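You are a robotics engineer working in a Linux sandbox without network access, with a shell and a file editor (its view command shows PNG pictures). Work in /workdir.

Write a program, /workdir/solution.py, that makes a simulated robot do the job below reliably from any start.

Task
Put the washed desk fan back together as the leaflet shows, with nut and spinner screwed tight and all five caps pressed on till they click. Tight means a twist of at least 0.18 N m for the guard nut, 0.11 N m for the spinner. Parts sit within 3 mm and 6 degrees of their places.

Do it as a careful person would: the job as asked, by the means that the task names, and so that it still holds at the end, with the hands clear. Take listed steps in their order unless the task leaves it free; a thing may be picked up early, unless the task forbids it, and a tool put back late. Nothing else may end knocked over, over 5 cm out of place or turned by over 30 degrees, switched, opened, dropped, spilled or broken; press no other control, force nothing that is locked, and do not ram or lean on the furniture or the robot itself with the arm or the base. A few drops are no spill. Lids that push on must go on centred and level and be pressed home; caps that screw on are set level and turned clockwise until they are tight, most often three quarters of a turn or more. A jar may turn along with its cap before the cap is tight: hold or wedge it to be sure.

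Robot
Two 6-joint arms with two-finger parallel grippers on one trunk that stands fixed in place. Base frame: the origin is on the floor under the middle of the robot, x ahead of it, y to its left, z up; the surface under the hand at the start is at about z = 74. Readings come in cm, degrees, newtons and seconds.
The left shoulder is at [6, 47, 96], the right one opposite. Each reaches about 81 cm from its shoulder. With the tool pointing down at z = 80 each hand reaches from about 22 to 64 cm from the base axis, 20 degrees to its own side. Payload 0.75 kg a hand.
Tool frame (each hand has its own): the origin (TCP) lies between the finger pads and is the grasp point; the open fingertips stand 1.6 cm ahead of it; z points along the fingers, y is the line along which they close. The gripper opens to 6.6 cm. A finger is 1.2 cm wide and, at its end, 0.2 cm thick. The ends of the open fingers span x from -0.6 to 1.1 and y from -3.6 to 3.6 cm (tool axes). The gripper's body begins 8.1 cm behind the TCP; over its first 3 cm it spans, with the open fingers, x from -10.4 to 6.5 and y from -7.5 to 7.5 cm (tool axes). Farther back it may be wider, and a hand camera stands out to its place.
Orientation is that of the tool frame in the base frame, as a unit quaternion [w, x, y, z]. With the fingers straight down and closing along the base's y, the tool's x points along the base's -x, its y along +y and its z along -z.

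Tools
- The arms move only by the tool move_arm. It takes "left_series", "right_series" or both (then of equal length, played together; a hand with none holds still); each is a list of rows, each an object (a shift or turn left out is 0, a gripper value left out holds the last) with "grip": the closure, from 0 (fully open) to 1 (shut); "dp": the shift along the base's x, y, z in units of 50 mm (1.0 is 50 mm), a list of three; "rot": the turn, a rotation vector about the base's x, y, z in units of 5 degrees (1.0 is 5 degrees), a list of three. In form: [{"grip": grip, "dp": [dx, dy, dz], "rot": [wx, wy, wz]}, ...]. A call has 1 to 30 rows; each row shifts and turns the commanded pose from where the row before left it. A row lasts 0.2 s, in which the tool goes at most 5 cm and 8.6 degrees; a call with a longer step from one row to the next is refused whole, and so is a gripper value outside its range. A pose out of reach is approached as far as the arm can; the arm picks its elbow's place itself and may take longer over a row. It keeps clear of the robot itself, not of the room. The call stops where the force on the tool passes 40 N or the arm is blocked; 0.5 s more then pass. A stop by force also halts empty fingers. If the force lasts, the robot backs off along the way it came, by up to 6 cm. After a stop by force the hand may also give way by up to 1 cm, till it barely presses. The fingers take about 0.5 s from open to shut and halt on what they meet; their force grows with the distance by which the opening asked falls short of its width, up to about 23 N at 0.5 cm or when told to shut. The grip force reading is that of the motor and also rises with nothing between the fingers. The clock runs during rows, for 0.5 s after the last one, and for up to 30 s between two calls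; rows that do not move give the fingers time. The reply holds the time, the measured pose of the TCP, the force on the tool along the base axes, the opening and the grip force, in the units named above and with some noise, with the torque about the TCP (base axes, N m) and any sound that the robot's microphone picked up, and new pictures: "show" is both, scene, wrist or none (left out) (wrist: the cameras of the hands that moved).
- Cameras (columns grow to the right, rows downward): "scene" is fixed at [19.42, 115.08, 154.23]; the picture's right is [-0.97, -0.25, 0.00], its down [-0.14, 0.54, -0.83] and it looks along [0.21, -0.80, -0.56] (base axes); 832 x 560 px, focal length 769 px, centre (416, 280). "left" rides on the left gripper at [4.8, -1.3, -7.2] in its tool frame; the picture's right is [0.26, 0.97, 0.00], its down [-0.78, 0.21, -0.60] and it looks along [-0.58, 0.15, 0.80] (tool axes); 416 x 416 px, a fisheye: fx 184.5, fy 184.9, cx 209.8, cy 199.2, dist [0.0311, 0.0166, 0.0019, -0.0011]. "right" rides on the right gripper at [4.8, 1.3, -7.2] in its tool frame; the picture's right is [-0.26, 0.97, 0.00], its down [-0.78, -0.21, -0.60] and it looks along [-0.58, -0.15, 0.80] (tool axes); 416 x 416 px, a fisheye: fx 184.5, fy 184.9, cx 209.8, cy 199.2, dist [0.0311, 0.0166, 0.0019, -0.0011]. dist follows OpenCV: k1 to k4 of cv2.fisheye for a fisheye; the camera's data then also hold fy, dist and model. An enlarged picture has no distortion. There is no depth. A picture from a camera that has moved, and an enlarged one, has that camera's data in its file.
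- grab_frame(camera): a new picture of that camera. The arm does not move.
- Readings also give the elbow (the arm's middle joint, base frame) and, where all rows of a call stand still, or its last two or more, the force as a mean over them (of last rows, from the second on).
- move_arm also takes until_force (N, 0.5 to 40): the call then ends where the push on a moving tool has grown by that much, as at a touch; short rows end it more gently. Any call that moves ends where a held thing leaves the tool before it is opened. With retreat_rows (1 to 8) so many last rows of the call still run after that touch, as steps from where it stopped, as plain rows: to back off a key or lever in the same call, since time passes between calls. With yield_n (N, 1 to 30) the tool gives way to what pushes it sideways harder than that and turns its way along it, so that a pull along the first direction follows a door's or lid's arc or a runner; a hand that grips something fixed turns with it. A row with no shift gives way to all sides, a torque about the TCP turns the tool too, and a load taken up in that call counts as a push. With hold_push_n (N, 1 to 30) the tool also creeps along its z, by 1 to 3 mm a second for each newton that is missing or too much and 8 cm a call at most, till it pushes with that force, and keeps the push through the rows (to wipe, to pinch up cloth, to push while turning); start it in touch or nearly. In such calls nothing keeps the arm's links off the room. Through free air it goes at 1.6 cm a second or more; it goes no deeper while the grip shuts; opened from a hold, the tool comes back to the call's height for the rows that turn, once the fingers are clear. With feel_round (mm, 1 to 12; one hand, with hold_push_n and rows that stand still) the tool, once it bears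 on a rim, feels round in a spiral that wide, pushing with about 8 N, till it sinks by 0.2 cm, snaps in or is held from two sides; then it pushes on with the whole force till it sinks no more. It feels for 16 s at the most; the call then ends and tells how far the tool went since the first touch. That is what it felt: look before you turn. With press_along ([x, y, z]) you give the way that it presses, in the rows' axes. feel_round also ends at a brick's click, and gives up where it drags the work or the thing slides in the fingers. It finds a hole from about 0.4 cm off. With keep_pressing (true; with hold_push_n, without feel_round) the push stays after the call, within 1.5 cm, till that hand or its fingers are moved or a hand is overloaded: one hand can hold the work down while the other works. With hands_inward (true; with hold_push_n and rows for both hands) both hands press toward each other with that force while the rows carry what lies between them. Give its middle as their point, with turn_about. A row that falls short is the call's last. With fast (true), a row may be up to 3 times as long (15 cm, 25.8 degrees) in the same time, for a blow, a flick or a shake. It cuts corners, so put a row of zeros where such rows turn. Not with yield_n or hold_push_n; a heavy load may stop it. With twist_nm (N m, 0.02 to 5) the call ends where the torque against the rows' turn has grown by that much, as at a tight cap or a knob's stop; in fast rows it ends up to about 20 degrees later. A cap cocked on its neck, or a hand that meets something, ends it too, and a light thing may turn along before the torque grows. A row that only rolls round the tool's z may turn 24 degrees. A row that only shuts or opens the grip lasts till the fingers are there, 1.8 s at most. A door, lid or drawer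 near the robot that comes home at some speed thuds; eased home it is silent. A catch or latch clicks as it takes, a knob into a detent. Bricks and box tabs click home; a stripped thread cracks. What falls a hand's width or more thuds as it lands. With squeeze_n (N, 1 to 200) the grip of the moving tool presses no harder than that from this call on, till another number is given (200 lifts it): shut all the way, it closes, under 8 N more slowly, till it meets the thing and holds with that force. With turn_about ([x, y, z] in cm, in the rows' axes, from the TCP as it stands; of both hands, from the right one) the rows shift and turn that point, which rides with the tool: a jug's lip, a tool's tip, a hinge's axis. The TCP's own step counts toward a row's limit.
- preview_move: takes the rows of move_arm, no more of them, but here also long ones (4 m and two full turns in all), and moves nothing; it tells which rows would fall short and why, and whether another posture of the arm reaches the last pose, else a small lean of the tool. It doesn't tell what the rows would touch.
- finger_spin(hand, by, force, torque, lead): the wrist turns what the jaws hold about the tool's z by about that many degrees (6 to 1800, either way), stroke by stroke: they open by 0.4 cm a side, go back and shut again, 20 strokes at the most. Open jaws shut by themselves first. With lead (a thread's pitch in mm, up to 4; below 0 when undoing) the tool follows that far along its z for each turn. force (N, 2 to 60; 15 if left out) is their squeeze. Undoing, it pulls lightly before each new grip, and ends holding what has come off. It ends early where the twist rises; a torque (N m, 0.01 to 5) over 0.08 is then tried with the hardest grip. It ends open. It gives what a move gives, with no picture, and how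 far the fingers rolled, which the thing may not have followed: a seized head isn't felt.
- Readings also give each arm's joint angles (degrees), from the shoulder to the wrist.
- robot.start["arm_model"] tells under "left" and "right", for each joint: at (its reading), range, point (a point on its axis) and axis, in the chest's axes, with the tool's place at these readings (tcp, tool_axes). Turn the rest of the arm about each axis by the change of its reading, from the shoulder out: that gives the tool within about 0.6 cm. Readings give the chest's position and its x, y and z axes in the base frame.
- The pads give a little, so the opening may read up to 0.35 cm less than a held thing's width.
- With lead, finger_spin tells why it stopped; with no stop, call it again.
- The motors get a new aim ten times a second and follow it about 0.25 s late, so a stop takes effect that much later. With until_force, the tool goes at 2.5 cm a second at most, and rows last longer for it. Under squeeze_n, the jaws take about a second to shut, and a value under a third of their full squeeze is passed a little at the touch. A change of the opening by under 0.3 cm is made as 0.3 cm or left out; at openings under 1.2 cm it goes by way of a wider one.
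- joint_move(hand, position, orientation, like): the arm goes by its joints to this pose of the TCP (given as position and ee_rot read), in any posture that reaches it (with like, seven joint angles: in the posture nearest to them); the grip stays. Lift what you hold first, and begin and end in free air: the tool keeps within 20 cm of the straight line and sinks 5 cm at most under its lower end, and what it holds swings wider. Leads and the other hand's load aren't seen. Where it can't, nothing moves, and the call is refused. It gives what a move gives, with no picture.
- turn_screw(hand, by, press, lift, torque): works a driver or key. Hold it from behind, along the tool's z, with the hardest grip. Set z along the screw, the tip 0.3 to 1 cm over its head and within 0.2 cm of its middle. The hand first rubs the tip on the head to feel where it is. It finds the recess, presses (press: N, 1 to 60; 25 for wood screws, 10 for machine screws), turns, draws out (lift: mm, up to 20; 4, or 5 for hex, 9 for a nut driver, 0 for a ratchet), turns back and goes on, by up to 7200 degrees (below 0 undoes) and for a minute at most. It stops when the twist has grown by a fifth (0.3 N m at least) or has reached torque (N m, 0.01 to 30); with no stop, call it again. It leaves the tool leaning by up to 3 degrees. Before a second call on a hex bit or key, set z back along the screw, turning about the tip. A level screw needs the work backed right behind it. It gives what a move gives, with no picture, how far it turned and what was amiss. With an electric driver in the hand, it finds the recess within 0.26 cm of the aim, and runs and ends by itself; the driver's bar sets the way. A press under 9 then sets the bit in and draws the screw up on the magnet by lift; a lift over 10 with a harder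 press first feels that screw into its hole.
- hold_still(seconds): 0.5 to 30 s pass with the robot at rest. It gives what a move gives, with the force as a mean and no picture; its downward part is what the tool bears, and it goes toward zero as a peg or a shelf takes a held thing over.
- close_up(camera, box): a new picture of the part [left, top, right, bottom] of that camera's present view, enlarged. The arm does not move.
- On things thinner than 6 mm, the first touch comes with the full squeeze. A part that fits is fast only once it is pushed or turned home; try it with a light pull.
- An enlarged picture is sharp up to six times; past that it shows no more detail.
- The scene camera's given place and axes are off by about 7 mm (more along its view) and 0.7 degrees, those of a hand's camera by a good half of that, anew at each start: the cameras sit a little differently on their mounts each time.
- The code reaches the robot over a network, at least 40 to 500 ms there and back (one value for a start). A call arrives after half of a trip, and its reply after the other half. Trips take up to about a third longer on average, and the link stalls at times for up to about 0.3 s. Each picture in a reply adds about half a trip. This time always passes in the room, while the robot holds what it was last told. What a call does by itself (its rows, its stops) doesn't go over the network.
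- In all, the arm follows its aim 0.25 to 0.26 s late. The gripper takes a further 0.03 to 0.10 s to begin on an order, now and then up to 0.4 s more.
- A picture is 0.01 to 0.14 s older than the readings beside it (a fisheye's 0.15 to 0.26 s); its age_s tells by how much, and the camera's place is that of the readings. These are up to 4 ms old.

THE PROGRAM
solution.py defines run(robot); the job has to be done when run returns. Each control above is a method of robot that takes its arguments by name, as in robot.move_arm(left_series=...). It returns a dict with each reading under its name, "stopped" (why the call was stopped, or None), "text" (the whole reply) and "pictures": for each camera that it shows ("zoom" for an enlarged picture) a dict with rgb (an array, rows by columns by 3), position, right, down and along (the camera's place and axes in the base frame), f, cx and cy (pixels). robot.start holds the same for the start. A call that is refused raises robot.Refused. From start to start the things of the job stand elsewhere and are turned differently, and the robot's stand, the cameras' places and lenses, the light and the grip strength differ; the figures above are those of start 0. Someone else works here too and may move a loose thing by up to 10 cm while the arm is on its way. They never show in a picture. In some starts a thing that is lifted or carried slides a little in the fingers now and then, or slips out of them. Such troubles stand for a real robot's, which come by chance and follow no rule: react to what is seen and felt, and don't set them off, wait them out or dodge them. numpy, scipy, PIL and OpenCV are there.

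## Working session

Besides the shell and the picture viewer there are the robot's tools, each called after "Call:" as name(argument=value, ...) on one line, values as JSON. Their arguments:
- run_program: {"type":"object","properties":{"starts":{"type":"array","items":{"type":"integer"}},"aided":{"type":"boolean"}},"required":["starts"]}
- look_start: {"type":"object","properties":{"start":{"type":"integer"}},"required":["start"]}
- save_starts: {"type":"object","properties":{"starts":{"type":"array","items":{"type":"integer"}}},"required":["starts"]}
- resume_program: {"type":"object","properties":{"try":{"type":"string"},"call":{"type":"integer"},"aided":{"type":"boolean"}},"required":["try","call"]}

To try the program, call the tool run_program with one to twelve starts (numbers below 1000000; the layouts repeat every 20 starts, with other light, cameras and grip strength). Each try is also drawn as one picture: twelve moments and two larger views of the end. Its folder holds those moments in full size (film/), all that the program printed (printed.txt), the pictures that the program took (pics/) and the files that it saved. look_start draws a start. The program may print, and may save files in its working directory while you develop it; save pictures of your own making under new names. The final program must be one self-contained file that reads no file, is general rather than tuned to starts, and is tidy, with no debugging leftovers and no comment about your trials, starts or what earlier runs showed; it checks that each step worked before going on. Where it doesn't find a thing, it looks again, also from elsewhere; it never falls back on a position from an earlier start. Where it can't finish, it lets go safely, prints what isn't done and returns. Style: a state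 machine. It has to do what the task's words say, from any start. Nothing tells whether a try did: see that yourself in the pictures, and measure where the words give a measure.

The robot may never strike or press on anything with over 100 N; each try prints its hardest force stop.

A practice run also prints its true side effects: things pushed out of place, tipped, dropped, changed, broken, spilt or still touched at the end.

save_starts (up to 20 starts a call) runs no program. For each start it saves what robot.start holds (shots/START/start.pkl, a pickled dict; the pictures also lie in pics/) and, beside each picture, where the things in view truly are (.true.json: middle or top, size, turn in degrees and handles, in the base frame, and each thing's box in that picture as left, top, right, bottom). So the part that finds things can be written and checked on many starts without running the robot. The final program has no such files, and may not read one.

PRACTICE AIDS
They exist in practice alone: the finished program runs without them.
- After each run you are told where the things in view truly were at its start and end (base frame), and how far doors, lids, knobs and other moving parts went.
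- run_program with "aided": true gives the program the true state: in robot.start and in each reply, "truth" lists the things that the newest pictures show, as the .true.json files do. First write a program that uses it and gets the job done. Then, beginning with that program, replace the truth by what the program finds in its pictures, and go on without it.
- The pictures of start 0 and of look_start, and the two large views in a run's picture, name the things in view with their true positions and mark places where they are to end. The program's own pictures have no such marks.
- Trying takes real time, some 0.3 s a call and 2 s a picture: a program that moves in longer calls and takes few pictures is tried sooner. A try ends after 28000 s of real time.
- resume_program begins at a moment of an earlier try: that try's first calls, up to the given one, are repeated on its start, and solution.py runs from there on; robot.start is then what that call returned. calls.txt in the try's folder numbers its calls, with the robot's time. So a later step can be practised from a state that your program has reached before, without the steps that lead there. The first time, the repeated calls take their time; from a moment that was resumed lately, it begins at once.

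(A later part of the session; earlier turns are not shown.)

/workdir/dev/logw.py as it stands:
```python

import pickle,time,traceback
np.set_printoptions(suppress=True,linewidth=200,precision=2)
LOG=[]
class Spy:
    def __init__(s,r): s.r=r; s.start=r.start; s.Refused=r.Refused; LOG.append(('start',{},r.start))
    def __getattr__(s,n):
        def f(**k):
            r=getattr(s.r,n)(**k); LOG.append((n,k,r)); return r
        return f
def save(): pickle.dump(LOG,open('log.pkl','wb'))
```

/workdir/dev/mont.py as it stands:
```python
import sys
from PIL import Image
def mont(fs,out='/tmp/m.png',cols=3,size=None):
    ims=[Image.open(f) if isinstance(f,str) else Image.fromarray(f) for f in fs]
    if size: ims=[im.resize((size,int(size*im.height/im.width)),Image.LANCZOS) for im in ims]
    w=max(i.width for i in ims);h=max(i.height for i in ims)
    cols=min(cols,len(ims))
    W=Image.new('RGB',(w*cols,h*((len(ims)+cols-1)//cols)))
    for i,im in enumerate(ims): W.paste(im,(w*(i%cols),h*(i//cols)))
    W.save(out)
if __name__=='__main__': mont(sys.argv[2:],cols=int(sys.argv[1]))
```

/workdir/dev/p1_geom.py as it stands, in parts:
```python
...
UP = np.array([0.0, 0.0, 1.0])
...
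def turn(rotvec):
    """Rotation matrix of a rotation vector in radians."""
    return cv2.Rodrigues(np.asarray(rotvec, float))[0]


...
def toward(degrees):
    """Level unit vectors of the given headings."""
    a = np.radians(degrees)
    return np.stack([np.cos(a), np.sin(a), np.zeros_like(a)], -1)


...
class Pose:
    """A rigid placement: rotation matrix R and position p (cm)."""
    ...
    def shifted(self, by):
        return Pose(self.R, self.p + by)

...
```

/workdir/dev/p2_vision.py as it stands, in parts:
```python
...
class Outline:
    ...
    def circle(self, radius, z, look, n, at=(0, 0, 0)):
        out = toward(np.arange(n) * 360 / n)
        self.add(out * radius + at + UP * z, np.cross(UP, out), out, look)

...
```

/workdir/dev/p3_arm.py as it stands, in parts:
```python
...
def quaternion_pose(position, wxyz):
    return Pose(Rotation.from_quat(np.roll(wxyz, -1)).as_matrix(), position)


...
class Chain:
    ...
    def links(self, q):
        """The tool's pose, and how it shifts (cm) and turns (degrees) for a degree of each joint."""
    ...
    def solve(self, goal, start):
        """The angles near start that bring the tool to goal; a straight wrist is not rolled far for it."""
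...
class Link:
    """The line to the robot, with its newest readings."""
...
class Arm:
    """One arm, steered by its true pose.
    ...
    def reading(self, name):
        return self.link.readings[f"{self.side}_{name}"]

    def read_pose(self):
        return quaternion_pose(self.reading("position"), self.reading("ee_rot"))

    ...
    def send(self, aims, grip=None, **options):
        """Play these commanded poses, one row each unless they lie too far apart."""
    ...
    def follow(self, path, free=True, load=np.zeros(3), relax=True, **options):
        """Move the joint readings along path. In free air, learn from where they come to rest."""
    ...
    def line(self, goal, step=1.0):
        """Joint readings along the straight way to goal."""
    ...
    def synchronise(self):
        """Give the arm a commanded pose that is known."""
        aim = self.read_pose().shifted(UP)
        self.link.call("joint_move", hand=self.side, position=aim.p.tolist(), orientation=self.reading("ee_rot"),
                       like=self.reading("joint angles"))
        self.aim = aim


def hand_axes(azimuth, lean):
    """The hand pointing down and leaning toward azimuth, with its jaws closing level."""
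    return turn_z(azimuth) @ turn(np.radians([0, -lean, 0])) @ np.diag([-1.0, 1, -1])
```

```bash
cd /workdir; cat > /tmp/lay.py <<'E'
import json,pickle,numpy as np,glob
for s in range(20):
    T={}
    for f in glob.glob(f'shots/{s}/pics/*.true.json'):
        for t in json.load(open(f))['things']:
            T[(t['name'],tuple(t['centre']))]=t
    st=pickle.load(open(f'shots/{s}/start.pkl','rb'))
    o=f'{s:2d} '
    for n in ['fan motor','rotor tray','guard tray','rear guard','guard nut','fan rotor','front guard','spinner','centre cap']:
        for (k,c),t in T.items():
            if k==n: o+=f"{''.join(w[:2] for w in n.split())}({c[0]:.0f},{c[1]:.0f},{t['yaw']:.0f}) "
    print(o, st['left_position'],st['right_position'],st['chest position'])
E
python3 /tmp/lay.py; python3 -c "
import pickle;st=pickle.load(open('shots/0/start.pkl','rb'));print(st['arm_model']);print(st['text'])"; ls runs/008_start13 runs/004_start0; cat runs/004_start0/calls.txt | head -50
```

```text
 0 famo(48,12,-92) rotr(50,35,-90) gutr(48,-17,-82) regu(58,32,-90) gunu(42,26,-90) faro(40,38,-90) frgu(56,-14,-82) sp(41,-10,-82) ceca(35,-12,-82)  [30.79, 17.46, 106.94] [33.77, -9.72, 98.34] [-0.01, 0.0, 96.0]
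 1 famo(49,5,-97) rotr(48,31,-89) gutr(50,-22,-92) regu(55,29,-89) gunu(40,22,-89) faro(38,34,-89) frgu(57,-20,-92) sp(44,-13,-92) ceca(37,-14,-92)  [38.48, 15.94, 98.29] [37.66, -18.0, 100.75] [-0.02, 0.0, 96.01]
 2 famo(55,-3,-86) rotr(52,22,-91) gutr(55,-32,-88) regu(59,19,-91) gunu(44,13,-91) faro(42,25,-91) frgu(62,-30,-88) sp(48,-24,-88) ceca(42,-25,-88)  [34.08, 8.92, 102.6] [37.88, -26.28, 100.87] [0.01, -0.0, 96.0]
 3 famo(48,5,-85) rotr(49,33,-97) gutr(49,-22,-92) regu(56,29,-97) gunu(40,25,-97) faro(40,37,-97) frgu(57,-20,-92) sp(43,-14,-92) ceca(36,-14,-92)  [32.03, 15.0, 102.5] [38.74, -15.36, 98.33] [-0.01, 0.0, 96.01]
 4 famo(48,7,-93) rotr(49,31,-87) gutr(48,-23,-86) regu(56,29,-87) gunu(42,22,-87) faro(39,34,-87) frgu(55,-20,-86) sp(40,-15,-86) ceca(34,-16,-86)  [37.19, 18.96, 101.56] [32.47, -13.66, 105.54] [0.0, 0.01, 96.0]
 5 famo(48,1,-96) rotr(50,26,-90) gutr(49,-27,-89) regu(58,23,-90) gunu(43,17,-90) faro(41,29,-90) frgu(56,-25,-89) sp(42,-19,-89) ceca(36,-20,-89)  [28.28, 5.8, 106.47] [42.13, -28.16, 101.19] [0.0, 0.01, 96.01]
 6 famo(45,-4,-89) rotr(42,21,-89) gutr(42,-29,-89) regu(50,19,-89) gunu(35,12,-89) faro(32,24,-89) frgu(49,-27,-89) sp(35,-21,-89) ceca(29,-22,-89)  [35.05, 3.0, 98.19] [42.1, -38.08, 104.64] [0.0, 0.0, 96.0]
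 7 famo(47,10,-104) rotr(49,35,-86) gutr(48,-16,-92) regu(57,33,-86) gunu(42,26,-86) faro(40,38,-86) frgu(55,-14,-92) sp(42,-7,-92) ceca(35,-8,-92)  [38.48, 27.48, 104.92] [28.28, -5.44, 106.88] [0.01, 0.0, 96.0]
 8 famo(43,2,-91) rotr(44,27,-92) gutr(44,-25,-88) regu(51,24,-92) gunu(36,18,-92) faro(34,31,-92) frgu(51,-23,-88) sp(37,-17,-88) ceca(31,-18,-88)  [33.69, 10.29, 98.27] [32.42, -13.87, 102.75] [-0.01, -0.01, 96.01]
 9 famo(47,-3,-84) rotr(48,22,-90) gutr(48,-32,-93) regu(55,19,-90) gunu(40,12,-90) faro(38,25,-90) frgu(55,-31,-93) sp(42,-24,-93) ceca(35,-24,-93)  [35.06, 3.38, 98.19] [29.25, -19.78, 110.73] [-0.0, -0.01, 96.0]
10 famo(44,7,-95) rotr(44,32,-87) gutr(44,-23,-93) regu(52,29,-87) gunu(37,22,-87) faro(35,34,-87) frgu(52,-21,-93) sp(38,-14,-93) ceca(31,-15,-93)  [32.37, 14.21, 103.97] [33.2, -11.89, 105.03] [-0.01, 0.01, 96.0]
11 famo(55,0,-90) rotr(52,28,-91) gutr(55,-28,-93) regu(60,25,-91) gunu(44,19,-91) faro(43,31,-91) frgu(62,-26,-93) sp(49,-19,-93) ceca(42,-19,-93)  [27.87, 7.42, 104.66] [31.27, -16.32, 106.23] [0.02, -0.01, 96.0]
12 famo(43,0,-83) rotr(42,28,-88) gutr(44,-26,-94) regu(50,26,-88) gunu(35,19,-88) faro(32,31,-88) frgu(52,-24,-94) sp(38,-17,-94) ceca(32,-18,-94)  [33.36, 11.56, 103.2] [37.38, -18.56, 101.63] [-0.01, -0.01, 95.99]
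13 famo(54,0,-72) regu(61,23,-93) gunu(46,18,-93) faro(44,30,-93) frgu(62,-23,-90) sp(48,-16,-90) ceca(42,-18,-90)  [26.71, 11.1, 108.99] [25.92, -12.76, 109.99] [-0.0, 0.01, 96.0]
14 famo(48,10,-97) rotr(49,36,-87) gutr(48,-15,-93) regu(57,34,-87) gunu(42,27,-87) faro(40,39,-87) frgu(55,-13,-93) sp(42,-6,-93) ceca(35,-6,-93)  [30.94, 17.03, 105.4] [33.58, -10.53, 98.32] [-0.01, -0.01, 95.99]
15 famo(44,1,-81) rotr(42,25,-90) gutr(42,-24,-91) regu(50,22,-90) gunu(34,16,-90) faro(33,28,-90) frgu(49,-22,-91) sp(35,-15,-91) ceca(29,-16,-91)  [33.09, 12.08, 100.63] [32.09, -14.72, 106.56] [-0.01, 0.01, 96.0]
16 famo(52,11,-104) rotr(55,37,-91) gutr(52,-18,-89) regu(62,34,-91) gunu(47,28,-91) faro(46,40,-91) frgu(60,-16,-89) sp(46,-10,-89) ceca(39,-11,-89)  [35.25, 22.47, 105.99] [34.2, -8.5, 104.26] [0.01, 0.01, 95.99]
17 famo(45,-10,-112) rotr(43,17,-90) gutr(43,-36,-94) regu(51,15,-90) gunu(36,8,-90) faro(34,20,-90) frgu(51,-34,-94) sp(37,-27,-94) ceca(31,-28,-94)  [28.7, -1.3, 98.12] [40.55, -35.65, 107.58] [0.0, -0.01, 96.0]
18 famo(48,6,-78) gutr(48,-20,-85) regu(58,29,-90) gunu(43,22,-90) faro(41,35,-90) frgu(56,-17,-85) sp(41,-12,-85) ceca(35,-13,-85)  [26.11, 12.37, 107.84] [32.01, -14.85, 101.26] [0.0, -0.0, 96.0]
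19 famo(44,-5,-84) rotr(44,19,-90) gutr(44,-30,-91) regu(52,17,-90) gunu(37,10,-90) faro(35,23,-90) frgu(52,-28,-91) sp(38,-21,-91) ceca(32,-22,-91)  [28.16, 6.31, 105.61] [35.27, -22.38, 106.16] [-0.0, -0.01, 96.01]
{'left': {'at': [50.05, 5.7, 0.0, 81.15, -0.01, 94.0, 49.84], 'range': [[-175.0, 175.0], [-104.0, 70.0], [0.0, 0.0], [2.0, 178.0], [-175.0, 175.0], [-105.0, 126.0], [-175.0, 175.0]], 'point': [[6.0, 47.0, -4.8], [6.0, 47.0, 0.0], [6.0, 47.0, 0.0], [11.72, 40.17, 29.26], [24.54, 24.86, 30.36], [30.95, 17.21, 30.91], [30.85, 17.33, 20.44]], 'axis': [[0.0, 0.0, -1.0], [0.7666, 0.6421, 0.0], [0.0, 0.0, 0.0], [0.7666, 0.6421, 0.0], [-0.6411, 0.7655, -0.055], [0.7666, 0.6421, 0.0001], [0.0094, -0.0114, 0.9999]], 'slides': [False, False, False, False, False, False, False], 'tcp': [30.77, 17.44, 10.94], 'tool_axes': [[-1.0, 0.0028, 0.0087], [0.0029, 0.9999, 0.0114], [-0.0086, 0.0114, -0.9999]]}, 'right': {'at': [53.29, 22.42, 0.0, 73.66, 0.11, 84.78, 52.98], 'range': [[-175.0, 175.0], [-104.0, 70.0], [0.0, 0.0], [2.0, 178.0], [-175.0, 175.0], [-105.0, 126.0], [-175.0, 175.0]], 'point': [[6.0, -47.0, -4.81], [6.0, -47.0, 0.0], [6.0, -47.0, 0.0], [16.13, -33.41, 25.46], [28.02, -17.47, 23.34], [33.96, -9.5, 22.28], [33.85, -9.61, 11.81]], 'axis': [[0.0, 0.0, 1.0], [-0.8017, 0.5977, 0.0], [0.0, 0.0, 0.0], [-0.8017, 0.5977, 0.0], [0.5944, 0.7972, -0.1059], [-0.8016, 0.5979, 0.0019], [-0.0105, -0.0109, -0.9999]], 'slides': [False, False, False, False, False, False, False], 'tcp': [33.76, -9.72, 2.31], 'tool_axes': [[-0.9999, -0.0044, 0.0097], [-0.0045, 0.9999, -0.0108], [-0.0097, -0.0109, -0.9999]]}}
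time_s: 0.0
left_position: [30.79, 17.46, 106.94]
left_ee_rot: [-0.004, 0.002, 1.0, 0.006]
left_force: [-0.8, 0.0, 0.2]
left_wrist_torque: [-0.02, 0.0, -0.04]
left_opening: 6.6
left_finger_force: 0.0
left_joint angles: [50.1, 5.7, 0.0, 81.1, 0.0, 94.0, 49.8]
left_elbow: [11.71, 40.18, 125.29]
right_position: [33.77, -9.72, 98.34]
right_ee_rot: [-0.005, -0.003, 1.0, -0.005]
right_force: [-0.1, -0.3, 1.0]
right_wrist_torque: [0.03, 0.01, 0.01]
right_opening: 6.6
right_finger_force: 0.0
right_joint angles: [53.3, 22.4, 0.0, 73.7, 0.1, 84.8, 53.0]
right_elbow: [16.09, -33.41, 121.49]
chest position: [-0.01, 0.0, 96.0]
chest axes: [[1.0, 0.0, 0.0], [0.0, 1.0, 0.0], [0.0, 0.0, 1.0]]
runs/004_start0:
calls.txt
film
film.png
log.pkl
pics
printed.txt
solution.py

runs/008_start13:
calls.txt
film
film.png
log.pkl
pics
printed.txt
solution.py
1 1.8 s move_arm
2 3.3 s move_arm
3 4.1 s move_arm
4 4.9 s move_arm
5 5.7 s move_arm
6 6.6 s move_arm
7 7.4 s move_arm
8 8.2 s move_arm
9 9.0 s move_arm
10 9.9 s move_arm
11 10.7 s move_arm
12 11.5 s move_arm
13 12.3 s move_arm
14 13.2 s move_arm
15 14.0 s move_arm
16 14.8 s move_arm
17 15.6 s move_arm
18 16.4 s move_arm
19 17.3 s move_arm
20 18.1 s move_arm
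21 18.9 s move_arm
22 19.7 s move_arm
23 20.6 s move_arm
24 21.4 s move_arm
25 22.2 s move_arm
26 23.0 s move_arm
27 23.9 s move_arm
28 24.7 s move_arm
29 25.5 s move_arm
30 26.3 s move_arm
31 27.2 s move_arm
32 28.1 s move_arm
33 28.9 s move_arm
34 29.8 s move_arm
35 30.7 s move_arm
36 31.5 s move_arm
37 32.3 s move_arm
38 33.1 s move_arm
39 34.0 s move_arm
40 34.8 s move_arm
41 35.6 s move_arm
42 36.5 s move_arm
43 37.4 s move_arm
44 38.2 s move_arm
45 39.0 s move_arm
46 39.8 s move_arm
47 40.7 s move_arm
48 41.5 s move_arm
49 42.3 s move_arm
50 43.1 s move_arm
```

```bash
cd /workdir; cat > /tmp/a.py <<'E'
exec(open('/workdir/dev/lib.py').read())
L=pickle.load(open('runs/005_start0/log.pkl','rb'))
ims=[]
for i,(n,k,r) in enumerate(L):
    if r.get('pictures'):
        for c,p in r['pictures'].items():
            if c!='scene': ims.append((i,n,k.get('name'),c,np.array(p['position']),np.array(p['along']),p['rgb']))
for x in ims[:82:2]: print(x[:6])
mont([np.asarray(x[6],np.uint8) for x in ims[:12]],cols=4)
E
python3 /tmp/a.py
```

```text
(0, 'start', None, 'right', array([ 28.98,  -8.31, 105.61]), array([ 0.57, -0.16, -0.81]))
(4, 'move_arm', None, 'left', array([ 40.51,  17.05, 102.4 ]), array([ 0.52, -0.24, -0.82]))
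(6, 'move_arm', None, 'left', array([ 41.5 ,  12.31, 100.43]), array([ 0.77,  0.03, -0.64]))
(8, 'move_arm', None, 'left', array([ 44.49,  18.25, 100.62]), array([ 0.4 , -0.67, -0.63]))
(10, 'move_arm', None, 'left', array([41.45, 16.63, 97.76]), array([ 0.78, -0.46, -0.43]))
(12, 'move_arm', None, 'left', array([42.92, 18.72, 98.65]), array([ 0.59, -0.73, -0.35]))
(15, 'move_arm', None, 'left', array([52.56, 32.69, 95.13]), array([ 0.6 , -0.02, -0.8 ]))
(17, 'move_arm', None, 'left', array([51.16, 29.82, 91.67]), array([ 0.69,  0.33, -0.64]))
(19, 'move_arm', None, 'left', array([51.68, 36.41, 93.09]), array([ 0.63, -0.45, -0.63]))
(21, 'move_arm', None, 'left', array([49.26, 33.53, 89.9 ]), array([ 0.89, -0.1 , -0.44]))
(23, 'move_arm', None, 'left', array([49.93, 36.34, 90.03]), array([ 0.83, -0.43, -0.35]))
(26, 'move_arm', None, 'left', array([37.46, 27.24, 92.34]), array([ 0.57, -0.16, -0.8 ]))
(28, 'move_arm', None, 'left', array([35.57, 25.04, 88.2 ]), array([ 0.75,  0.16, -0.64]))
(30, 'move_arm', None, 'left', array([37.58, 31.31, 89.97]), array([ 0.49, -0.58, -0.64]))
(32, 'move_arm', None, 'left', array([34.76, 29.09, 86.49]), array([ 0.85, -0.32, -0.43]))
(34, 'move_arm', None, 'left', array([35.83, 31.61, 87.04]), array([ 0.71, -0.62, -0.35]))
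(37, 'move_arm', None, 'left', array([35.44, 38.28, 90.95]), array([ 0.6, -0. , -0.8]))
(39, 'move_arm', None, 'left', array([34.42, 35.55, 90.29]), array([ 0.69,  0.36, -0.64]))
(41, 'move_arm', None, 'left', array([34.52, 42.1 , 90.03]), array([ 0.65, -0.44, -0.63]))
(43, 'move_arm', None, 'left', array([32.35, 39.16, 87.38]), array([ 0.9 , -0.07, -0.43]))
(45, 'move_arm', None, 'left', array([33.02, 41.8 , 87.34]), array([ 0.86, -0.4 , -0.32]))
(50, 'move_arm', None, 'right', array([ 45.81, -19.36,  93.52]), array([ 0.56,  0.2 , -0.8 ]))
(52, 'move_arm', None, 'right', array([ 50.58, -20.22,  92.06]), array([ 0.46,  0.62, -0.64]))
(54, 'move_arm', None, 'right', array([ 47.24, -14.66,  91.91]), array([ 0.76, -0.11, -0.64]))
(56, 'move_arm', None, 'right', array([ 48.15, -17.39,  90.05]), array([ 0.82,  0.37, -0.44]))
(58, 'move_arm', None, 'right', array([ 47.35, -14.99,  89.49]), array([ 0.94,  0.08, -0.34]))
(61, 'move_arm', None, 'right', array([ 36.85, -12.38,  90.59]), array([ 0.5 ,  0.33, -0.8 ]))
(63, 'move_arm', None, 'right', array([ 38.05, -15.77,  89.16]), array([ 0.3 ,  0.7 , -0.65]))
(65, 'move_arm', None, 'right', array([ 34.17, -10.66,  89.49]), array([ 0.77,  0.08, -0.63]))
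(67, 'move_arm', None, 'right', array([ 34.49, -14.54,  86.53]), array([ 0.71,  0.56, -0.43]))
(69, 'move_arm', None, 'right', array([ 33.  , -12.31,  86.19]), array([ 0.89,  0.29, -0.34]))
(72, 'move_arm', None, 'right', array([ 30.69, -14.52,  90.24]), array([ 0.47,  0.36, -0.81]))
(74, 'move_arm', None, 'right', array([ 32.25, -17.86,  87.17]), array([ 0.24,  0.73, -0.64]))
(76, 'move_arm', None, 'right', array([ 27.83, -13.03,  87.17]), array([ 0.76,  0.14, -0.63]))
(78, 'move_arm', None, 'right', array([ 28.59, -16.85,  86.11]), array([ 0.67,  0.61, -0.43]))
(80, 'move_arm', None, 'right', array([ 27.07, -14.68,  85.76]), array([ 0.87,  0.36, -0.32]))
(83, 'move_arm', None, 'right', array([ 31.93, -26.39,  89.47]), array([ 0.54,  0.23, -0.81]))
(85, 'move_arm', None, 'right', array([ 32.91, -29.83,  87.7 ]), array([ 0.42,  0.64, -0.64]))
(87, 'move_arm', None, 'right', array([ 29.97, -23.95,  88.71]), array([ 0.77, -0.07, -0.63]))
(89, 'move_arm', None, 'right', array([ 29.64, -27.92,  86.97]), array([ 0.8 ,  0.42, -0.42]))
(91, 'move_arm', None, 'right', array([ 29.56, -27.4 ,  86.72]), array([ 0.86,  0.34, -0.39]))
```

View /tmp/m.png

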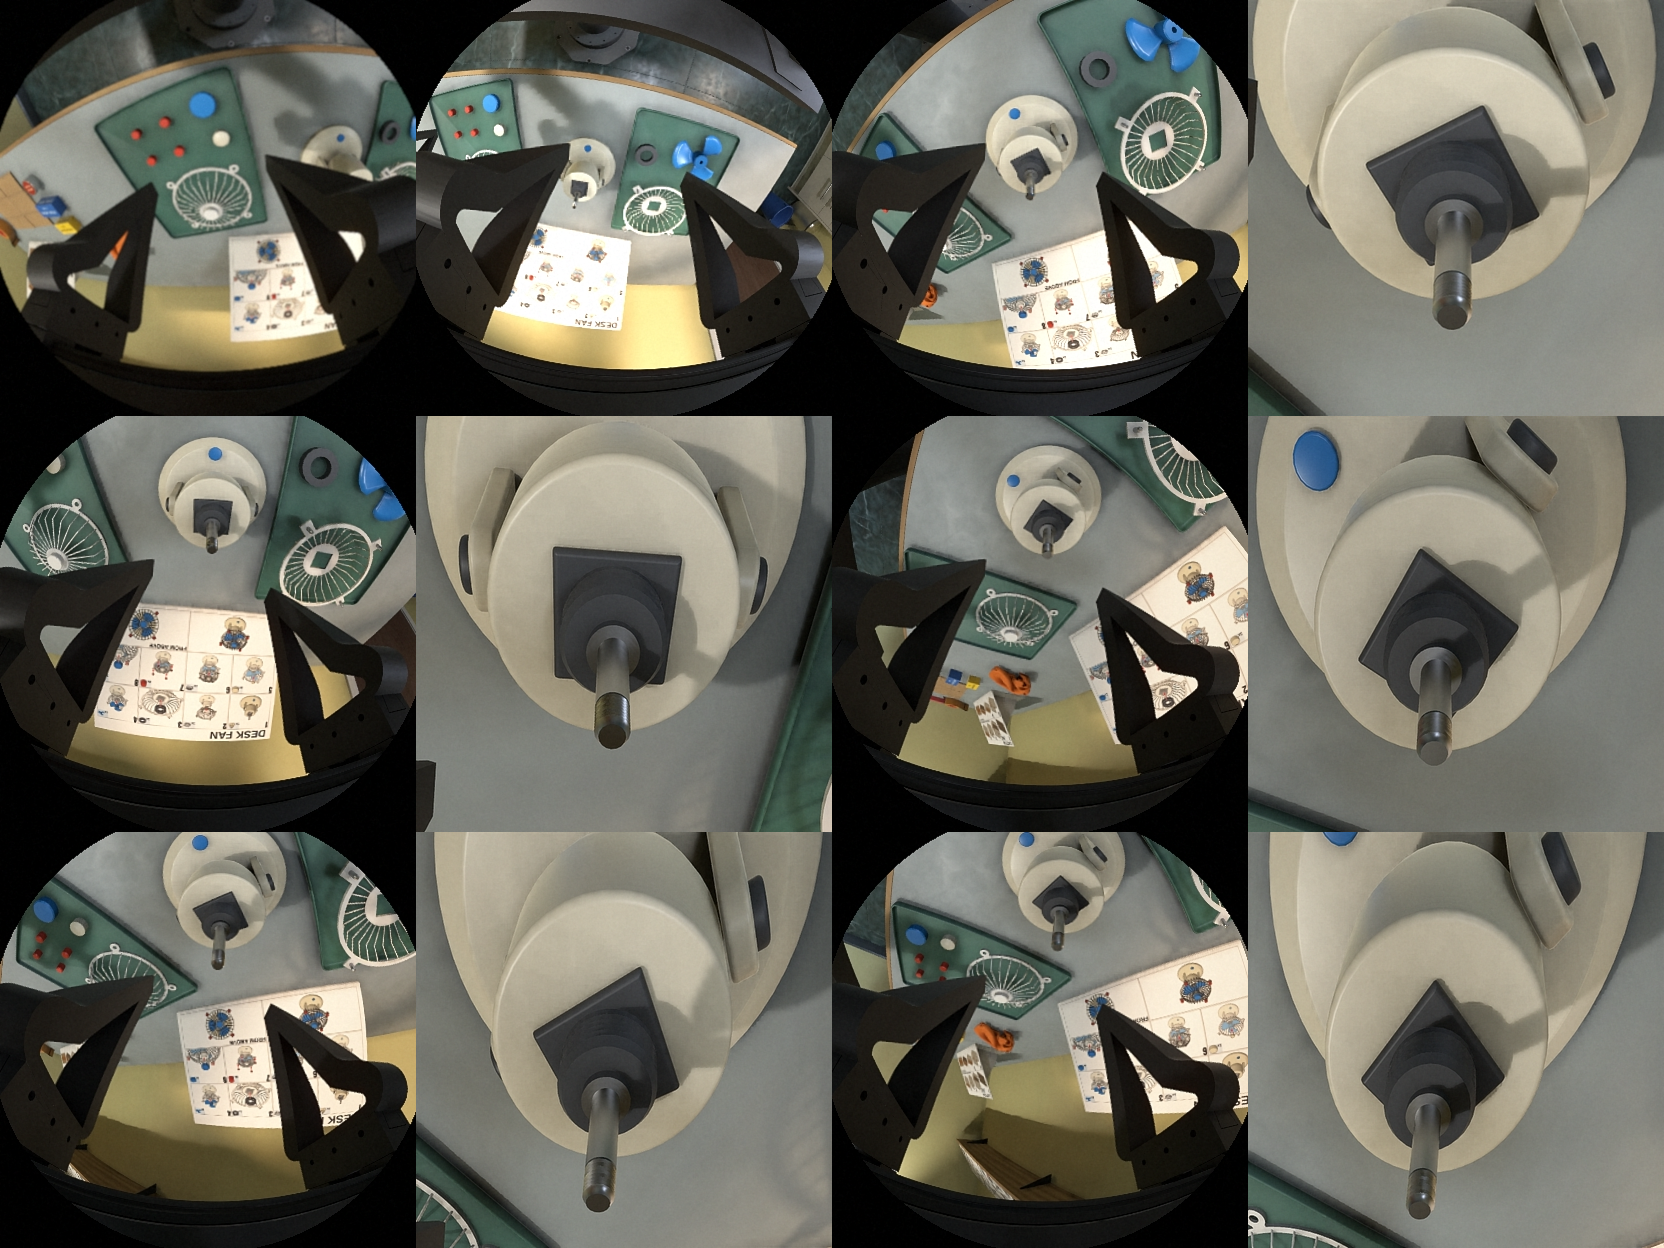

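```bash
cd /workdir; cat > /tmp/k.py <<'E'
exec(open('/workdir/dev/lib.py').read()); exec(open('/workdir/dev/p3_arm.py').read())
import matplotlib
E
python3 /tmp/k.py 2>&1 | tail -1
cat > /tmp/k.py <<'E'
exec(open('/workdir/dev/lib.py').read()); exec(open('/workdir/dev/p3_arm.py').read())
class R: pass
def plot(xs,ys,title):
    im=np.full((400,400,3),255,np.uint8); x0,x1,y0,y1=xs.min(),xs.max(),ys.min(),ys.max()
    for x,y in zip(xs,ys): cv2.circle(im,(int(20+360*(x-x0)/(x1-x0)),int(380-340*(y-y0)/(y1-y0))),2,(0,0,200),-1)
    cv2.putText(im,f'{title} x{x0:.2f}..{x1:.2f} y{y0:.2f}..{y1:.2f}',(2,20),0,.5,(0,0,0)); return im
ims=[]
for run in ('runs/008_start13','runs/007_start4','runs/004_start0'):
    L=pickle.load(open(run+'/log.pkl','rb')); r=R(); r.start=L[0][2]; link=Link(r)
    for side in ('left','right'):
        link.readings=dict(r.start); a=Arm(link,side); aim=None; X=[]
        for n,k,rep in L[1:]:
            link.readings.update(rep)
            if n=='joint_move' and k['hand']==side: aim=quaternion_pose(k['position'],k['orientation'])
            elif n=='move_arm' and k.get(side+'_series') :
                if rep['stopped']: aim=None;continue
                if aim is None: continue
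                for row in k[side+'_series']:
                    aim=Pose(turn(np.radians(np.array(row.get('rot',[0,0,0]))*5))@aim.R,aim.p+5*np.array(row.get('dp',[0,0,0])))
            else: continue
            q=a.q; qc=a.chain.solve(aim,q); J=a.chain.links(q)[1]
            tau=np.degrees(J[:3].T@a.reading('force'))/100+J[3:].T@a.reading('wrist_torque')
            X.append(np.r_[q-qc,tau,np.degrees(J[2,1:3])/100,a.reading('force')])
        X=np.array(X)
        if len(X)<10: continue
        print(run,side,len(X),'F range',X[:,14:].min(0),X[:,14:].max(0))
        for j in range(6):
            A=np.c_[X[:,6+j],np.ones(len(X))]; c=np.linalg.lstsq(A,X[:,j],rcond=None)[0]
            print(j,'deg/Nm',c,'res',np.std(A@c-X[:,j]).round(3),'sd',X[:,j].std().round(3),'tau',X[:,6+j].min().round(2),X[:,6+j].max().round(2))
            ims.append(plot(X[:,6+j],X[:,j],str(j)))
mont(ims[:12],cols=3)
E
python3 /tmp/k.py
```

```text
ModuleNotFoundError: No module named 'matplotlib'
runs/008_start13 right 254 F range [-18.1 -10.9  -9.2] [22.1  4.3  6. ]
0 deg/Nm [0.08 0.01] res 0.103 sd 0.107 tau -0.87 1.14
1 deg/Nm [0.1  1.18] res 0.482 sd 0.501 tau -3.37 4.18
2 deg/Nm [0.08 0.55] res 0.346 sd 0.416 tau -5.47 5.29
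3 deg/Nm [-0.18 -0.15] res 0.176 sd 0.177 tau -0.27 0.26
4 deg/Nm [-0.01  0.01] res 0.313 sd 0.313 tau -3.82 3.18
5 deg/Nm [-0.01  0.1 ] res 0.212 sd 0.212 tau -0.1 0.11
```

```bash
cd /workdir; cat > dev/build.sh <<'E'
#!/bin/bash
# usage: build.sh parts... -> solution.py
cd /workdir/dev; cat "$@" > ../solution.py; python3 -m py_compile ../solution.py && echo built
E
chmod +x dev/build.sh
cat > /tmp/x1.py <<'E'
def run(robot):
    link=Link(Spy(robot)); rng=np.random.default_rng(1)
    try:
        a=Arm(link,'left'); a.synchronise()
        for D,lean in((42,0),(52,30)):
            c=a.chain.shoulder+toward(5.)*D; c[2]=90
            a.follow(a.line(Pose(hand_axes(5,lean),c),3),grip=1)
            c[2]=78; a.follow(a.line(Pose(hand_axes(5,lean),c),2))
            for i in range(12):
                a.send([a.aim.shifted(-UP*.25),a.aim.shifted(-UP*.5)]+[a.aim.shifted(-UP*.5)]*3)
                print(a.read_pose().p,a.aim.p-a.read_pose().p,a.reading('force'),a.reading('wrist_torque'),a.q-a.chain.solve(a.aim,a.q),link.readings['stopped'])
                if a.reading('force')[2]>22 or link.readings['stopped']: break
            top=a.aim
            for i in range(40):
                g=Pose(turn(np.radians(rng.uniform(-1.5,1.5,3)))@top.R,top.p+rng.uniform([-.5,-.5,0],[.5,.5,2]))
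                a.send([g]*4)
                if link.readings['stopped']: break
            c[2]=90;a.follow(a.line(Pose(hand_axes(5,lean),c),2))
    finally: save()
E
dev/build.sh p1_geom.py p2_vision.py p3_arm.py logw.py /tmp/x1.py
```

```text
built
```

Call:
run_program(starts=[6])

```text
start 6: the program ran to its end; ended at 114 s after 73 calls; force stops 2, the hardest at 40 N; side effects: none; picture: runs/009_start6/film.png
truly, at the start (base frame, cm): fan motor middle [44.9, -3.5, 82.0], turned -89.0 degrees; rear guard middle [49.5, 18.7, 76.9], turned -89.0 degrees; fan rotor middle [32.4, 24.2, 75.8], turned -89.0 degrees; front guard middle [49.4, -27.0, 76.7], turned -89.0 degrees; guard nut middle [34.6, 11.9, 75.1], turned -89.0 degrees; spinner middle [35.3, -20.6, 75.2], turned -89.0 degrees; centre cap middle [28.8, -21.7, 75.1], turned -89.0 degrees; locking cap middle [35.4, -28.6, 75.1], turned -89.0 degrees; locking cap middle [35.5, -34.6, 75.1], turned -89.0 degrees; locking cap middle [29.4, -28.6, 75.1], turned -89.0 degrees; locking cap middle [29.5, -34.6, 75.1], turned -89.0 degrees; rotor tray middle [42.0, 21.0, 74.7], turned -89.0 degrees; guard tray middle [41.9, -29.0, 74.7], turned -89.0 degrees; orange cloth middle [66.3, -62.0, 76.6], its own corners [[73.7, -65.7, 74.3], [65.4, -57.3, 74.3], [56.6, -56.5, 74.3], [66.2, -74.4, 74.3]], 28% lying open
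truly, at the end (base frame, cm): fan motor middle [44.9, -3.5, 82.0], turned -89.0 degrees; rear guard middle [49.5, 18.7, 76.9], turned -89.0 degrees; fan rotor middle [32.4, 24.2, 75.8], turned -89.0 degrees; front guard middle [49.4, -27.0, 76.7], turned -89.0 degrees; guard nut middle [34.6, 11.9, 75.1], turned -89.0 degrees; spinner middle [35.3, -20.6, 75.2], turned -89.0 degrees; centre cap middle [28.8, -21.7, 75.1], turned -89.0 degrees; locking cap middle [35.4, -28.6, 75.1], turned -89.0 degrees; locking cap middle [35.5, -34.6, 75.1], turned -89.0 degrees; locking cap middle [29.4, -28.6, 75.1], turned -89.0 degrees; locking cap middle [29.5, -34.6, 75.1], turned -89.0 degrees; guard tray middle [41.9, -29.0, 74.7], turned -89.0 degrees; rotor tray middle [42.0, 21.0, 74.7], turned -89.0 degrees; orange cloth middle [66.3, -62.0, 76.6], its own corners [[73.7, -65.7, 74.3], [65.4, -57.3, 74.3], [56.6, -56.5, 74.3], [66.2, -74.4, 74.3]], 28% lying open
[47.98 50.6  77.59] [0.21 0.05 0.21] [1.6, -0.3, 4.3] [0.05, 0.34, -0.04] [ 0.04  0.19  0.19 -0.    0.03 -0.  ] None
[48.   50.6  77.08] [0.19 0.05 0.22] [1.9, -0.2, 5.3] [0.05, 0.32, -0.06] [ 0.04  0.21  0.18 -0.   -0.04 -0.  ] None
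[47.98 50.61 76.63] [0.21 0.04 0.17] [1.8, 0.4, 4.4] [0.02, 0.32, -0.04] [-0.    0.15  0.17  0.08  0.11 -0.01] None
[47.97 50.59 76.08] [0.22 0.06 0.22] [2.2, 0.2, 4.4] [0.06, 0.31, -0.07] [ 0.02  0.21  0.2   0.09  0.02 -0.01] None
[47.96 50.62 75.64] [0.23 0.03 0.16] [0.9, -0.1, 5.3] [0.03, 0.3, 0.0] [-0.02  0.11  0.23  0.08  0.06 -0.01] None
[47.97 50.64 75.59] [ 0.22  0.01 -0.29] [-5.3, 0.0, 16.7] [-0.01, 0.52, -0.04] [-0.04 -0.53  0.28  0.08  0.57 -0.11] None
[47.98 50.65 75.57] [ 0.21 -0.   -0.77] [-5.5, -1.0, 28.0] [0.01, 0.74, 0.0] [-0.06 -1.23  0.4   0.1   1.03 -0.11] None
[57.94 51.62 78.24] [ 0.07  0.22 -0.09] [-6.8, -0.4, 3.1] [0.03, -0.21, -0.05] [ 0.26 -0.23  0.25 -0.37 -0.05  0.51] None
[57.8  51.6  77.62] [0.21 0.24 0.03] [-8.4, -0.1, 5.2] [-0.03, 0.31, 0.02] [ 0.27 -0.19  0.28 -0.28  0.31  0.52] None
[57.86 51.6  77.1 ] [0.15 0.24 0.05] [-7.0, 0.3, 4.9] [-0.09, 0.31, 0.04] [ 0.27 -0.1   0.21 -0.29  0.17  0.52] None
[57.82 51.59 76.69] [ 0.19  0.25 -0.04] [-7.5, -0.2, 5.1] [-0.1, 0.29, 0.1] [ 0.28 -0.27  0.29 -0.39  0.32  0.53] None
[57.83 51.57 76.18] [ 0.18  0.27 -0.03] [-7.0, 0.2, 5.1] [-0.05, 0.29, 0.04] [ 0.3  -0.24  0.28 -0.39  0.27  0.63] None
[57.83 51.58 75.74] [ 0.18  0.26 -0.09] [-6.1, 0.6, 4.7] [-0.07, 0.31, 0.06] [ 0.29 -0.34  0.37 -0.4   0.2   0.64] None
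[57.94 51.59 75.68] [ 0.07  0.25 -0.53] [-10.2, -0.8, 11.5] [-0.08, 0.39, 0.0] [ 0.3  -0.89  0.44 -0.51  0.31  0.74] None
[58.06 51.59 75.64] [-0.05  0.25 -0.99] [-16.7, -2.5, 20.4] [-0.01, 0.46, -0.07] [ 0.3  -1.45  0.51 -0.31  0.44  0.45] None
[58.31 51.62 75.62] [-0.3   0.22 -1.47] [-24.5, -0.9, 28.3] [-0.11, 0.56, 0.04] [ 0.29 -1.93  0.45 -0.32  0.35  0.46] None
```

```bash
cd /workdir; sed -i "s#for run in (.*#for run in sys.argv[1:]:#" /tmp/k.py; sed -i "s#if rep\['stopped'\]: aim=None;continue#if rep['stopped']: aim=a.read_pose();print(rep['stopped'],a.reading('force'));continue#" /tmp/k.py; python3 /tmp/k.py runs/009_start6
```

```text
stopped in row 3 (left hand): the force on the tool passed its limit at 40 N (the readings are from after the stop); the commanded pose is now the measured one [5.8, 1.7, 2.4]
stopped in row 3 (left hand): the force on the tool passed its limit at 40 N (the readings are from after the stop); the commanded pose is now the measured one [5.2, -0.5, 0.9]
runs/009_start6 left 71 F range [-24.5  -3.1  -6.1] [13.2 16.1 28.3]
0 deg/Nm [0.3  0.06] res 0.256 sd 0.282 tau -0.8 1.05
1 deg/Nm [0.22 0.67] res 0.508 sd 0.856 tau -9.93 2.37
2 deg/Nm [0.14 0.22] res 0.237 sd 0.412 tau -6.43 4.77
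3 deg/Nm [0.52 0.06] res 0.688 sd 0.692 tau -0.29 0.51
4 deg/Nm [0.16 0.15] res 0.434 sd 0.503 tau -2.72 4.06
5 deg/Nm [ 1.7  -0.06] res 0.704 sd 0.716 tau -0.15 0.14
```

View /tmp/m.png

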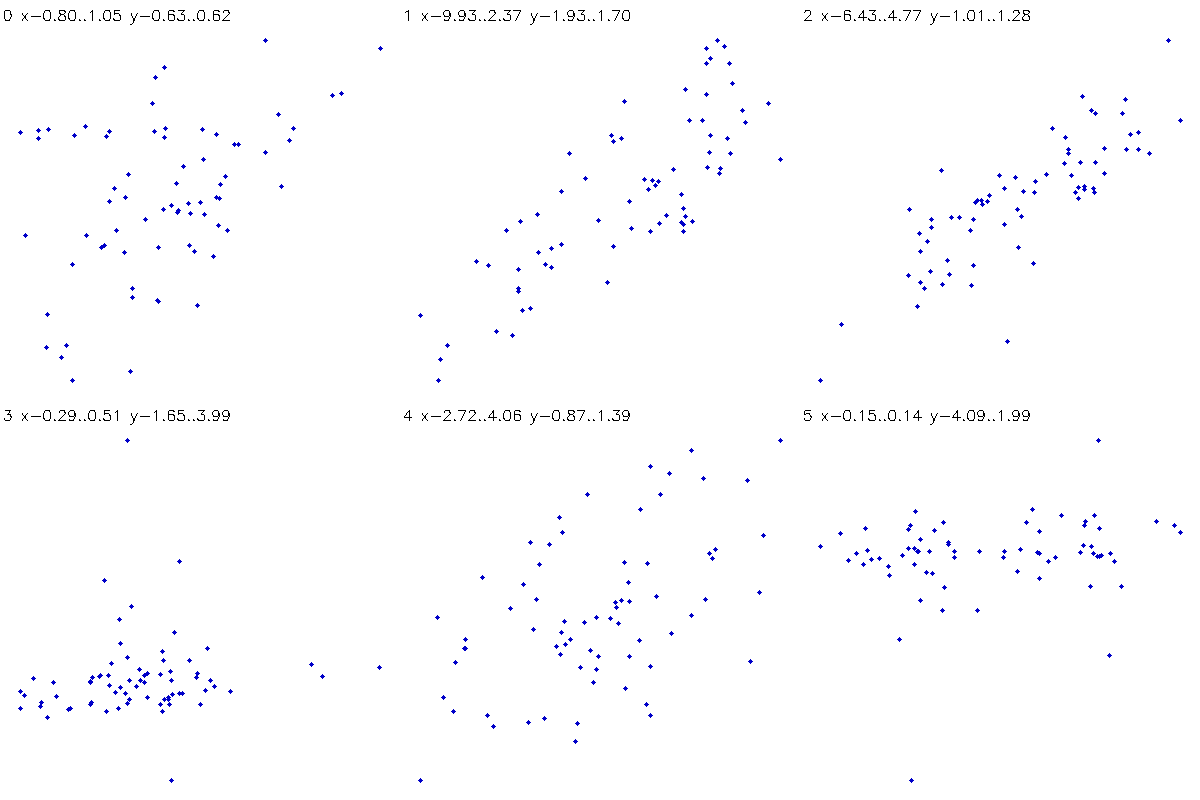

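```bash
cd /workdir; cat > /tmp/k2.py <<'E'
exec(open('/workdir/dev/lib.py').read()); exec(open('/workdir/dev/p3_arm.py').read())
class R: pass
for run in sys.argv[1:]:
    L=pickle.load(open(run+'/log.pkl','rb')); r=R(); r.start=L[0][2]; link=Link(r)
    for side in ('left','right'):
        link.readings=dict(r.start); a=Arm(link,side); aim=None; X=[]
        for n,k,rep in L[1:]:
            link.readings.update(rep)
            if n=='joint_move' and k['hand']==side: aim=quaternion_pose(k['position'],k['orientation'])
            elif n=='move_arm' and k.get(side+'_series') :
                if rep['stopped']: aim=None;continue
                if aim is None: continue
                for row in k[side+'_series']:
                    aim=Pose(turn(np.radians(np.array(row.get('rot',[0,0,0]))*5))@aim.R,aim.p+5*np.array(row.get('dp',[0,0,0])))
            else: continue
            q=a.q; qc=a.chain.solve(aim,q); J=a.chain.links(q)[1]
            X.append((q-qc,np.degrees(J[:3])/100,J[3:],np.array(a.reading('force')),np.array(a.reading('wrist_torque'))))
        if len(X)<10: continue
        print(run,side,len(X))
        for w in (0,.03,.1,.3,1):
         for lam in (0,.02,.05,.1):
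          A=[];b=[]
          for dev,Jv,Jw,F,T in X:
            J=np.vstack([Jv,w*Jw]); P=np.linalg.solve(J@J.T+(lam**2+1e-12)*np.eye(6),J)[:3]
            A.append(np.hstack([P*dev,P[:,[0,1,2,4]],P[:,[1,2]]*Jv[2,[1,2]]]));b.append(F)
          A=np.vstack(A);b=np.concatenate(b);c=np.linalg.solve(A.T@A+1e-2*np.eye(12),A.T@b)
          print(w,lam,'Nm/deg',c[:6],c[6:],'res',(A@c-b).reshape(-1,3).std(0),b.reshape(-1,3).std(0))
E
python3 /tmp/k2.py runs/008_start13 runs/009_start6
```

```text
runs/008_start13 right 254
0 0 Nm/deg [ 1.11  3.25  9.29  0.71  9.17 -2.92] [ 0.01  0.34  4.6   1.69  5.64 29.76] res [5.28 1.14 2.85] [9.72 1.94 2.54]
0 0.02 Nm/deg [ 1.12  3.27  9.35  0.71  9.23 -2.9 ] [ 0.01  0.32  4.59  1.71  5.64 29.84] res [5.29 1.14 2.85] [9.72 1.94 2.54]
0 0.05 Nm/deg [ 1.12  3.35  9.65  0.7   9.54 -2.81] [ 0.01  0.24  4.52  1.78  5.62 30.3 ] res [5.3  1.14 2.84] [9.72 1.94 2.54]
0 0.1 Nm/deg [ 1.15  3.66 10.71  0.65 10.61 -2.55] [ 0.01 -0.05  4.31  2.05  5.55 31.95] res [5.34 1.15 2.84] [9.72 1.94 2.54]
0.03 0 Nm/deg [ 0.96  2.73  2.37  0.21 -3.42 -0.14] [-0.01  5.35  5.16  0.4  13.54 16.06] res [5.79 1.2  2.58] [9.72 1.94 2.54]
0.03 0.02 Nm/deg [ 1.02  3.64  2.97 -4.29  4.4  -0.63] [-0.02  6.26 11.54  7.09  8.91 30.41] res [6.31 1.38 2.89] [9.72 1.94 2.54]
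0.03 0.05 Nm/deg [ 1.04  3.51  7.88  0.27  9.52 -0.04] [-0.    0.06  4.73  3.31  4.07 28.41] res [5.29 1.14 3.11] [9.72 1.94 2.54]
0.03 0.1 Nm/deg [ 1.11  3.71 10.19  0.58 10.65  0.49] [ 0.01 -0.2   4.34  2.52  4.99 31.54] res [5.33 1.14 2.93] [9.72 1.94 2.54]
0.1 0 Nm/deg [ 0.96  2.73  2.37  0.21 -3.42 -0.14] [-0.01  5.35  5.16  0.4  13.54 16.06] res [5.79 1.2  2.58] [9.72 1.94 2.54]
0.1 0.02 Nm/deg [ 1.    3.    2.35  0.6  -3.34 -0.25] [-0.01  7.01  7.05  1.38 15.38 18.9 ] res [6.1  1.26 2.5 ] [9.72 1.94 2.54]
0.1 0.05 Nm/deg [ 1.09  3.69  2.36  6.63  0.71 -0.56] [-0.    9.21 13.17  6.33 14.09 30.46] res [6.74 1.44 2.31] [9.72 1.94 2.54]
0.1 0.1 Nm/deg [ 1.07  4.06  6.05 -1.44  8.49 -0.82] [-0.03  2.85  9.74  7.18  5.37 37.  ] res [5.73 1.24 3.42] [9.72 1.94 2.54]
0.3 0 Nm/deg [ 0.96  2.73  2.37  0.21 -3.42 -0.14] [-0.01  5.35  5.16  0.4  13.54 16.06] res [5.79 1.2  2.58] [9.72 1.94 2.54]
0.3 0.02 Nm/deg [ 0.97  2.82  2.4   0.24 -3.44 -0.15] [-0.01  5.61  5.45  0.49 14.01 16.67] res [5.85 1.21 2.57] [9.72 1.94 2.54]
0.3 0.05 Nm/deg [ 1.02  3.19  2.56  0.46 -3.34 -0.22] [-0.01  6.86  7.01  1.07 15.99 19.78] res [6.11 1.26 2.51] [9.72 1.94 2.54]
0.3 0.1 Nm/deg [ 1.14  4.02  3.02  1.82 -1.91 -0.5 ] [-0.02  9.28 11.82  3.53 18.17 29.22] res [6.7  1.38 2.37] [9.72 1.94 2.54]
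1 0 Nm/deg [ 0.96  2.73  2.37  0.21 -3.42 -0.14] [-0.01  5.35  5.16  0.4  13.54 16.06] res [5.79 1.2  2.58] [9.72 1.94 2.54]
1 0.02 Nm/deg [ 0.97  2.79  2.4   0.21 -3.43 -0.14] [-0.01  5.44  5.28  0.41 13.81 16.43] res [5.82 1.21 2.58] [9.72 1.94 2.54]
1 0.05 Nm/deg [ 0.99  3.07  2.61  0.23 -3.43 -0.15] [-0.01  5.89  5.89  0.44 15.1  18.29] res [5.95 1.23 2.55] [9.72 1.94 2.54]
1 0.1 Nm/deg [ 1.09  3.83  3.28  0.28 -3.2  -0.18] [-0.01  6.9   7.83  0.61 18.09 24.13] res [6.31 1.28 2.53] [9.72 1.94 2.54]
runs/009_start6 left 49
0 0 Nm/deg [1.1  3.2  6.7  1.45 4.03 0.82] [  0.08 -11.37 -11.42   6.85 -23.96 -21.73] res [3.74 0.7  3.09] [9.1  2.58 9.7 ]
0 0.02 Nm/deg [1.11 3.21 6.74 1.45 4.06 0.82] [  0.08 -11.38 -11.45   6.88 -23.98 -21.78] res [3.74 0.7  3.08] [9.1  2.58 9.7 ]
0 0.05 Nm/deg [1.12 3.31 6.96 1.47 4.19 0.8 ] [  0.08 -11.46 -11.64   7.04 -24.1  -21.99] res [3.74 0.7  3.06] [9.1  2.58 9.7 ]
0 0.1 Nm/deg [1.16 3.65 7.74 1.52 4.67 0.73] [  0.09 -11.72 -12.3    7.67 -24.57 -22.54] res [3.75 0.7  2.96] [9.1  2.58 9.7 ]
0.03 0 Nm/deg [ 1.22  4.16  2.   14.01  1.52 -0.21] [ 0.04 -5.98 -1.56  0.58 -6.11 -5.39] res [4.12 0.61 2.36] [9.1  2.58 9.7 ]
0.03 0.02 Nm/deg [1.26 3.59 4.12 0.95 4.09 0.1 ] [  0.06  -2.09   3.06  10.53 -15.61   2.53] res [3.66 0.6  2.1 ] [9.1  2.58 9.7 ]
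0.03 0.05 Nm/deg [ 1.21  3.18  6.34  0.96  5.05 -0.29] [  0.08  -8.37  -7.4    9.5  -22.3  -10.2 ] res [3.6  0.6  2.54] [9.1  2.58 9.7 ]
0.03 0.1 Nm/deg [ 1.21  3.6   7.56  1.22  4.95 -1.  ] [  0.08 -10.98 -11.25   8.65 -24.53 -18.76] res [3.71 0.66 2.81] [9.1  2.58 9.7 ]
0.1 0 Nm/deg [ 1.22  4.16  2.   14.01  1.52 -0.21] [ 0.04 -5.98 -1.56  0.58 -6.11 -5.39] res [4.12 0.61 2.36] [9.1  2.58 9.7 ]
0.1 0.02 Nm/deg [1.13 4.19 2.32 5.31 1.67 0.22] [ 0.08  0.5   5.2   8.17 -8.07 -5.65] res [4.02 0.66 2.36] [9.1  2.58 9.7 ]
0.1 0.05 Nm/deg [1.27 4.07 3.57 1.22 2.88 0.2 ] [  0.06  -0.27   6.22  12.6  -16.36   1.24] res [3.82 0.64 2.22] [9.1  2.58 9.7 ]
0.1 0.1 Nm/deg [ 1.33  3.54  6.18  0.88  6.05 -0.06] [  0.07  -3.27  -1.78  12.73 -17.99  -1.59] res [3.5  0.58 2.17] [9.1  2.58 9.7 ]
0.3 0 Nm/deg [ 1.22  4.16  2.   14.01  1.52 -0.21] [ 0.04 -5.98 -1.56  0.58 -6.11 -5.39] res [4.12 0.61 2.36] [9.1  2.58 9.7 ]
0.3 0.02 Nm/deg [ 1.18  4.19  2.07 14.5   1.54 -0.09] [ 0.06 -4.82 -0.91  1.42 -5.3  -6.18] res [4.1  0.61 2.36] [9.1  2.58 9.7 ]
0.3 0.05 Nm/deg [1.13 4.33 2.45 7.78 1.64 0.23] [ 0.09  1.26  4.    7.39 -4.37 -8.86] res [4.03 0.68 2.38] [9.1  2.58 9.7 ]
0.3 0.1 Nm/deg [1.34 4.75 3.63 2.24 2.1  0.37] [  0.07   8.02  12.23  19.42 -12.35  -7.4 ] res [3.91 0.78 2.41] [9.1  2.58 9.7 ]
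1 0 Nm/deg [ 1.22  4.16  2.   14.01  1.52 -0.21] [ 0.04 -5.98 -1.56  0.58 -6.11 -5.39] res [4.12 0.61 2.36] [9.1  2.58 9.7 ]
1 0.02 Nm/deg [ 1.22  4.19  2.04 14.37  1.53 -0.2 ] [ 0.04 -5.65 -1.64  0.63 -5.38 -5.99] res [4.11 0.61 2.36] [9.1  2.58 9.7 ]
1 0.05 Nm/deg [ 1.23  4.34  2.26 15.9   1.56 -0.14] [ 0.05 -3.99 -1.88  1.05 -2.2  -9.03] res [4.09 0.63 2.37] [9.1  2.58 9.7 ]
1 0.1 Nm/deg [ 1.24  4.85  3.06 16.95  1.66  0.11] [  0.09   0.54  -1.13   3.88   2.84 -18.  ] res [4.05 0.75 2.45] [9.1  2.58 9.7 ]
```

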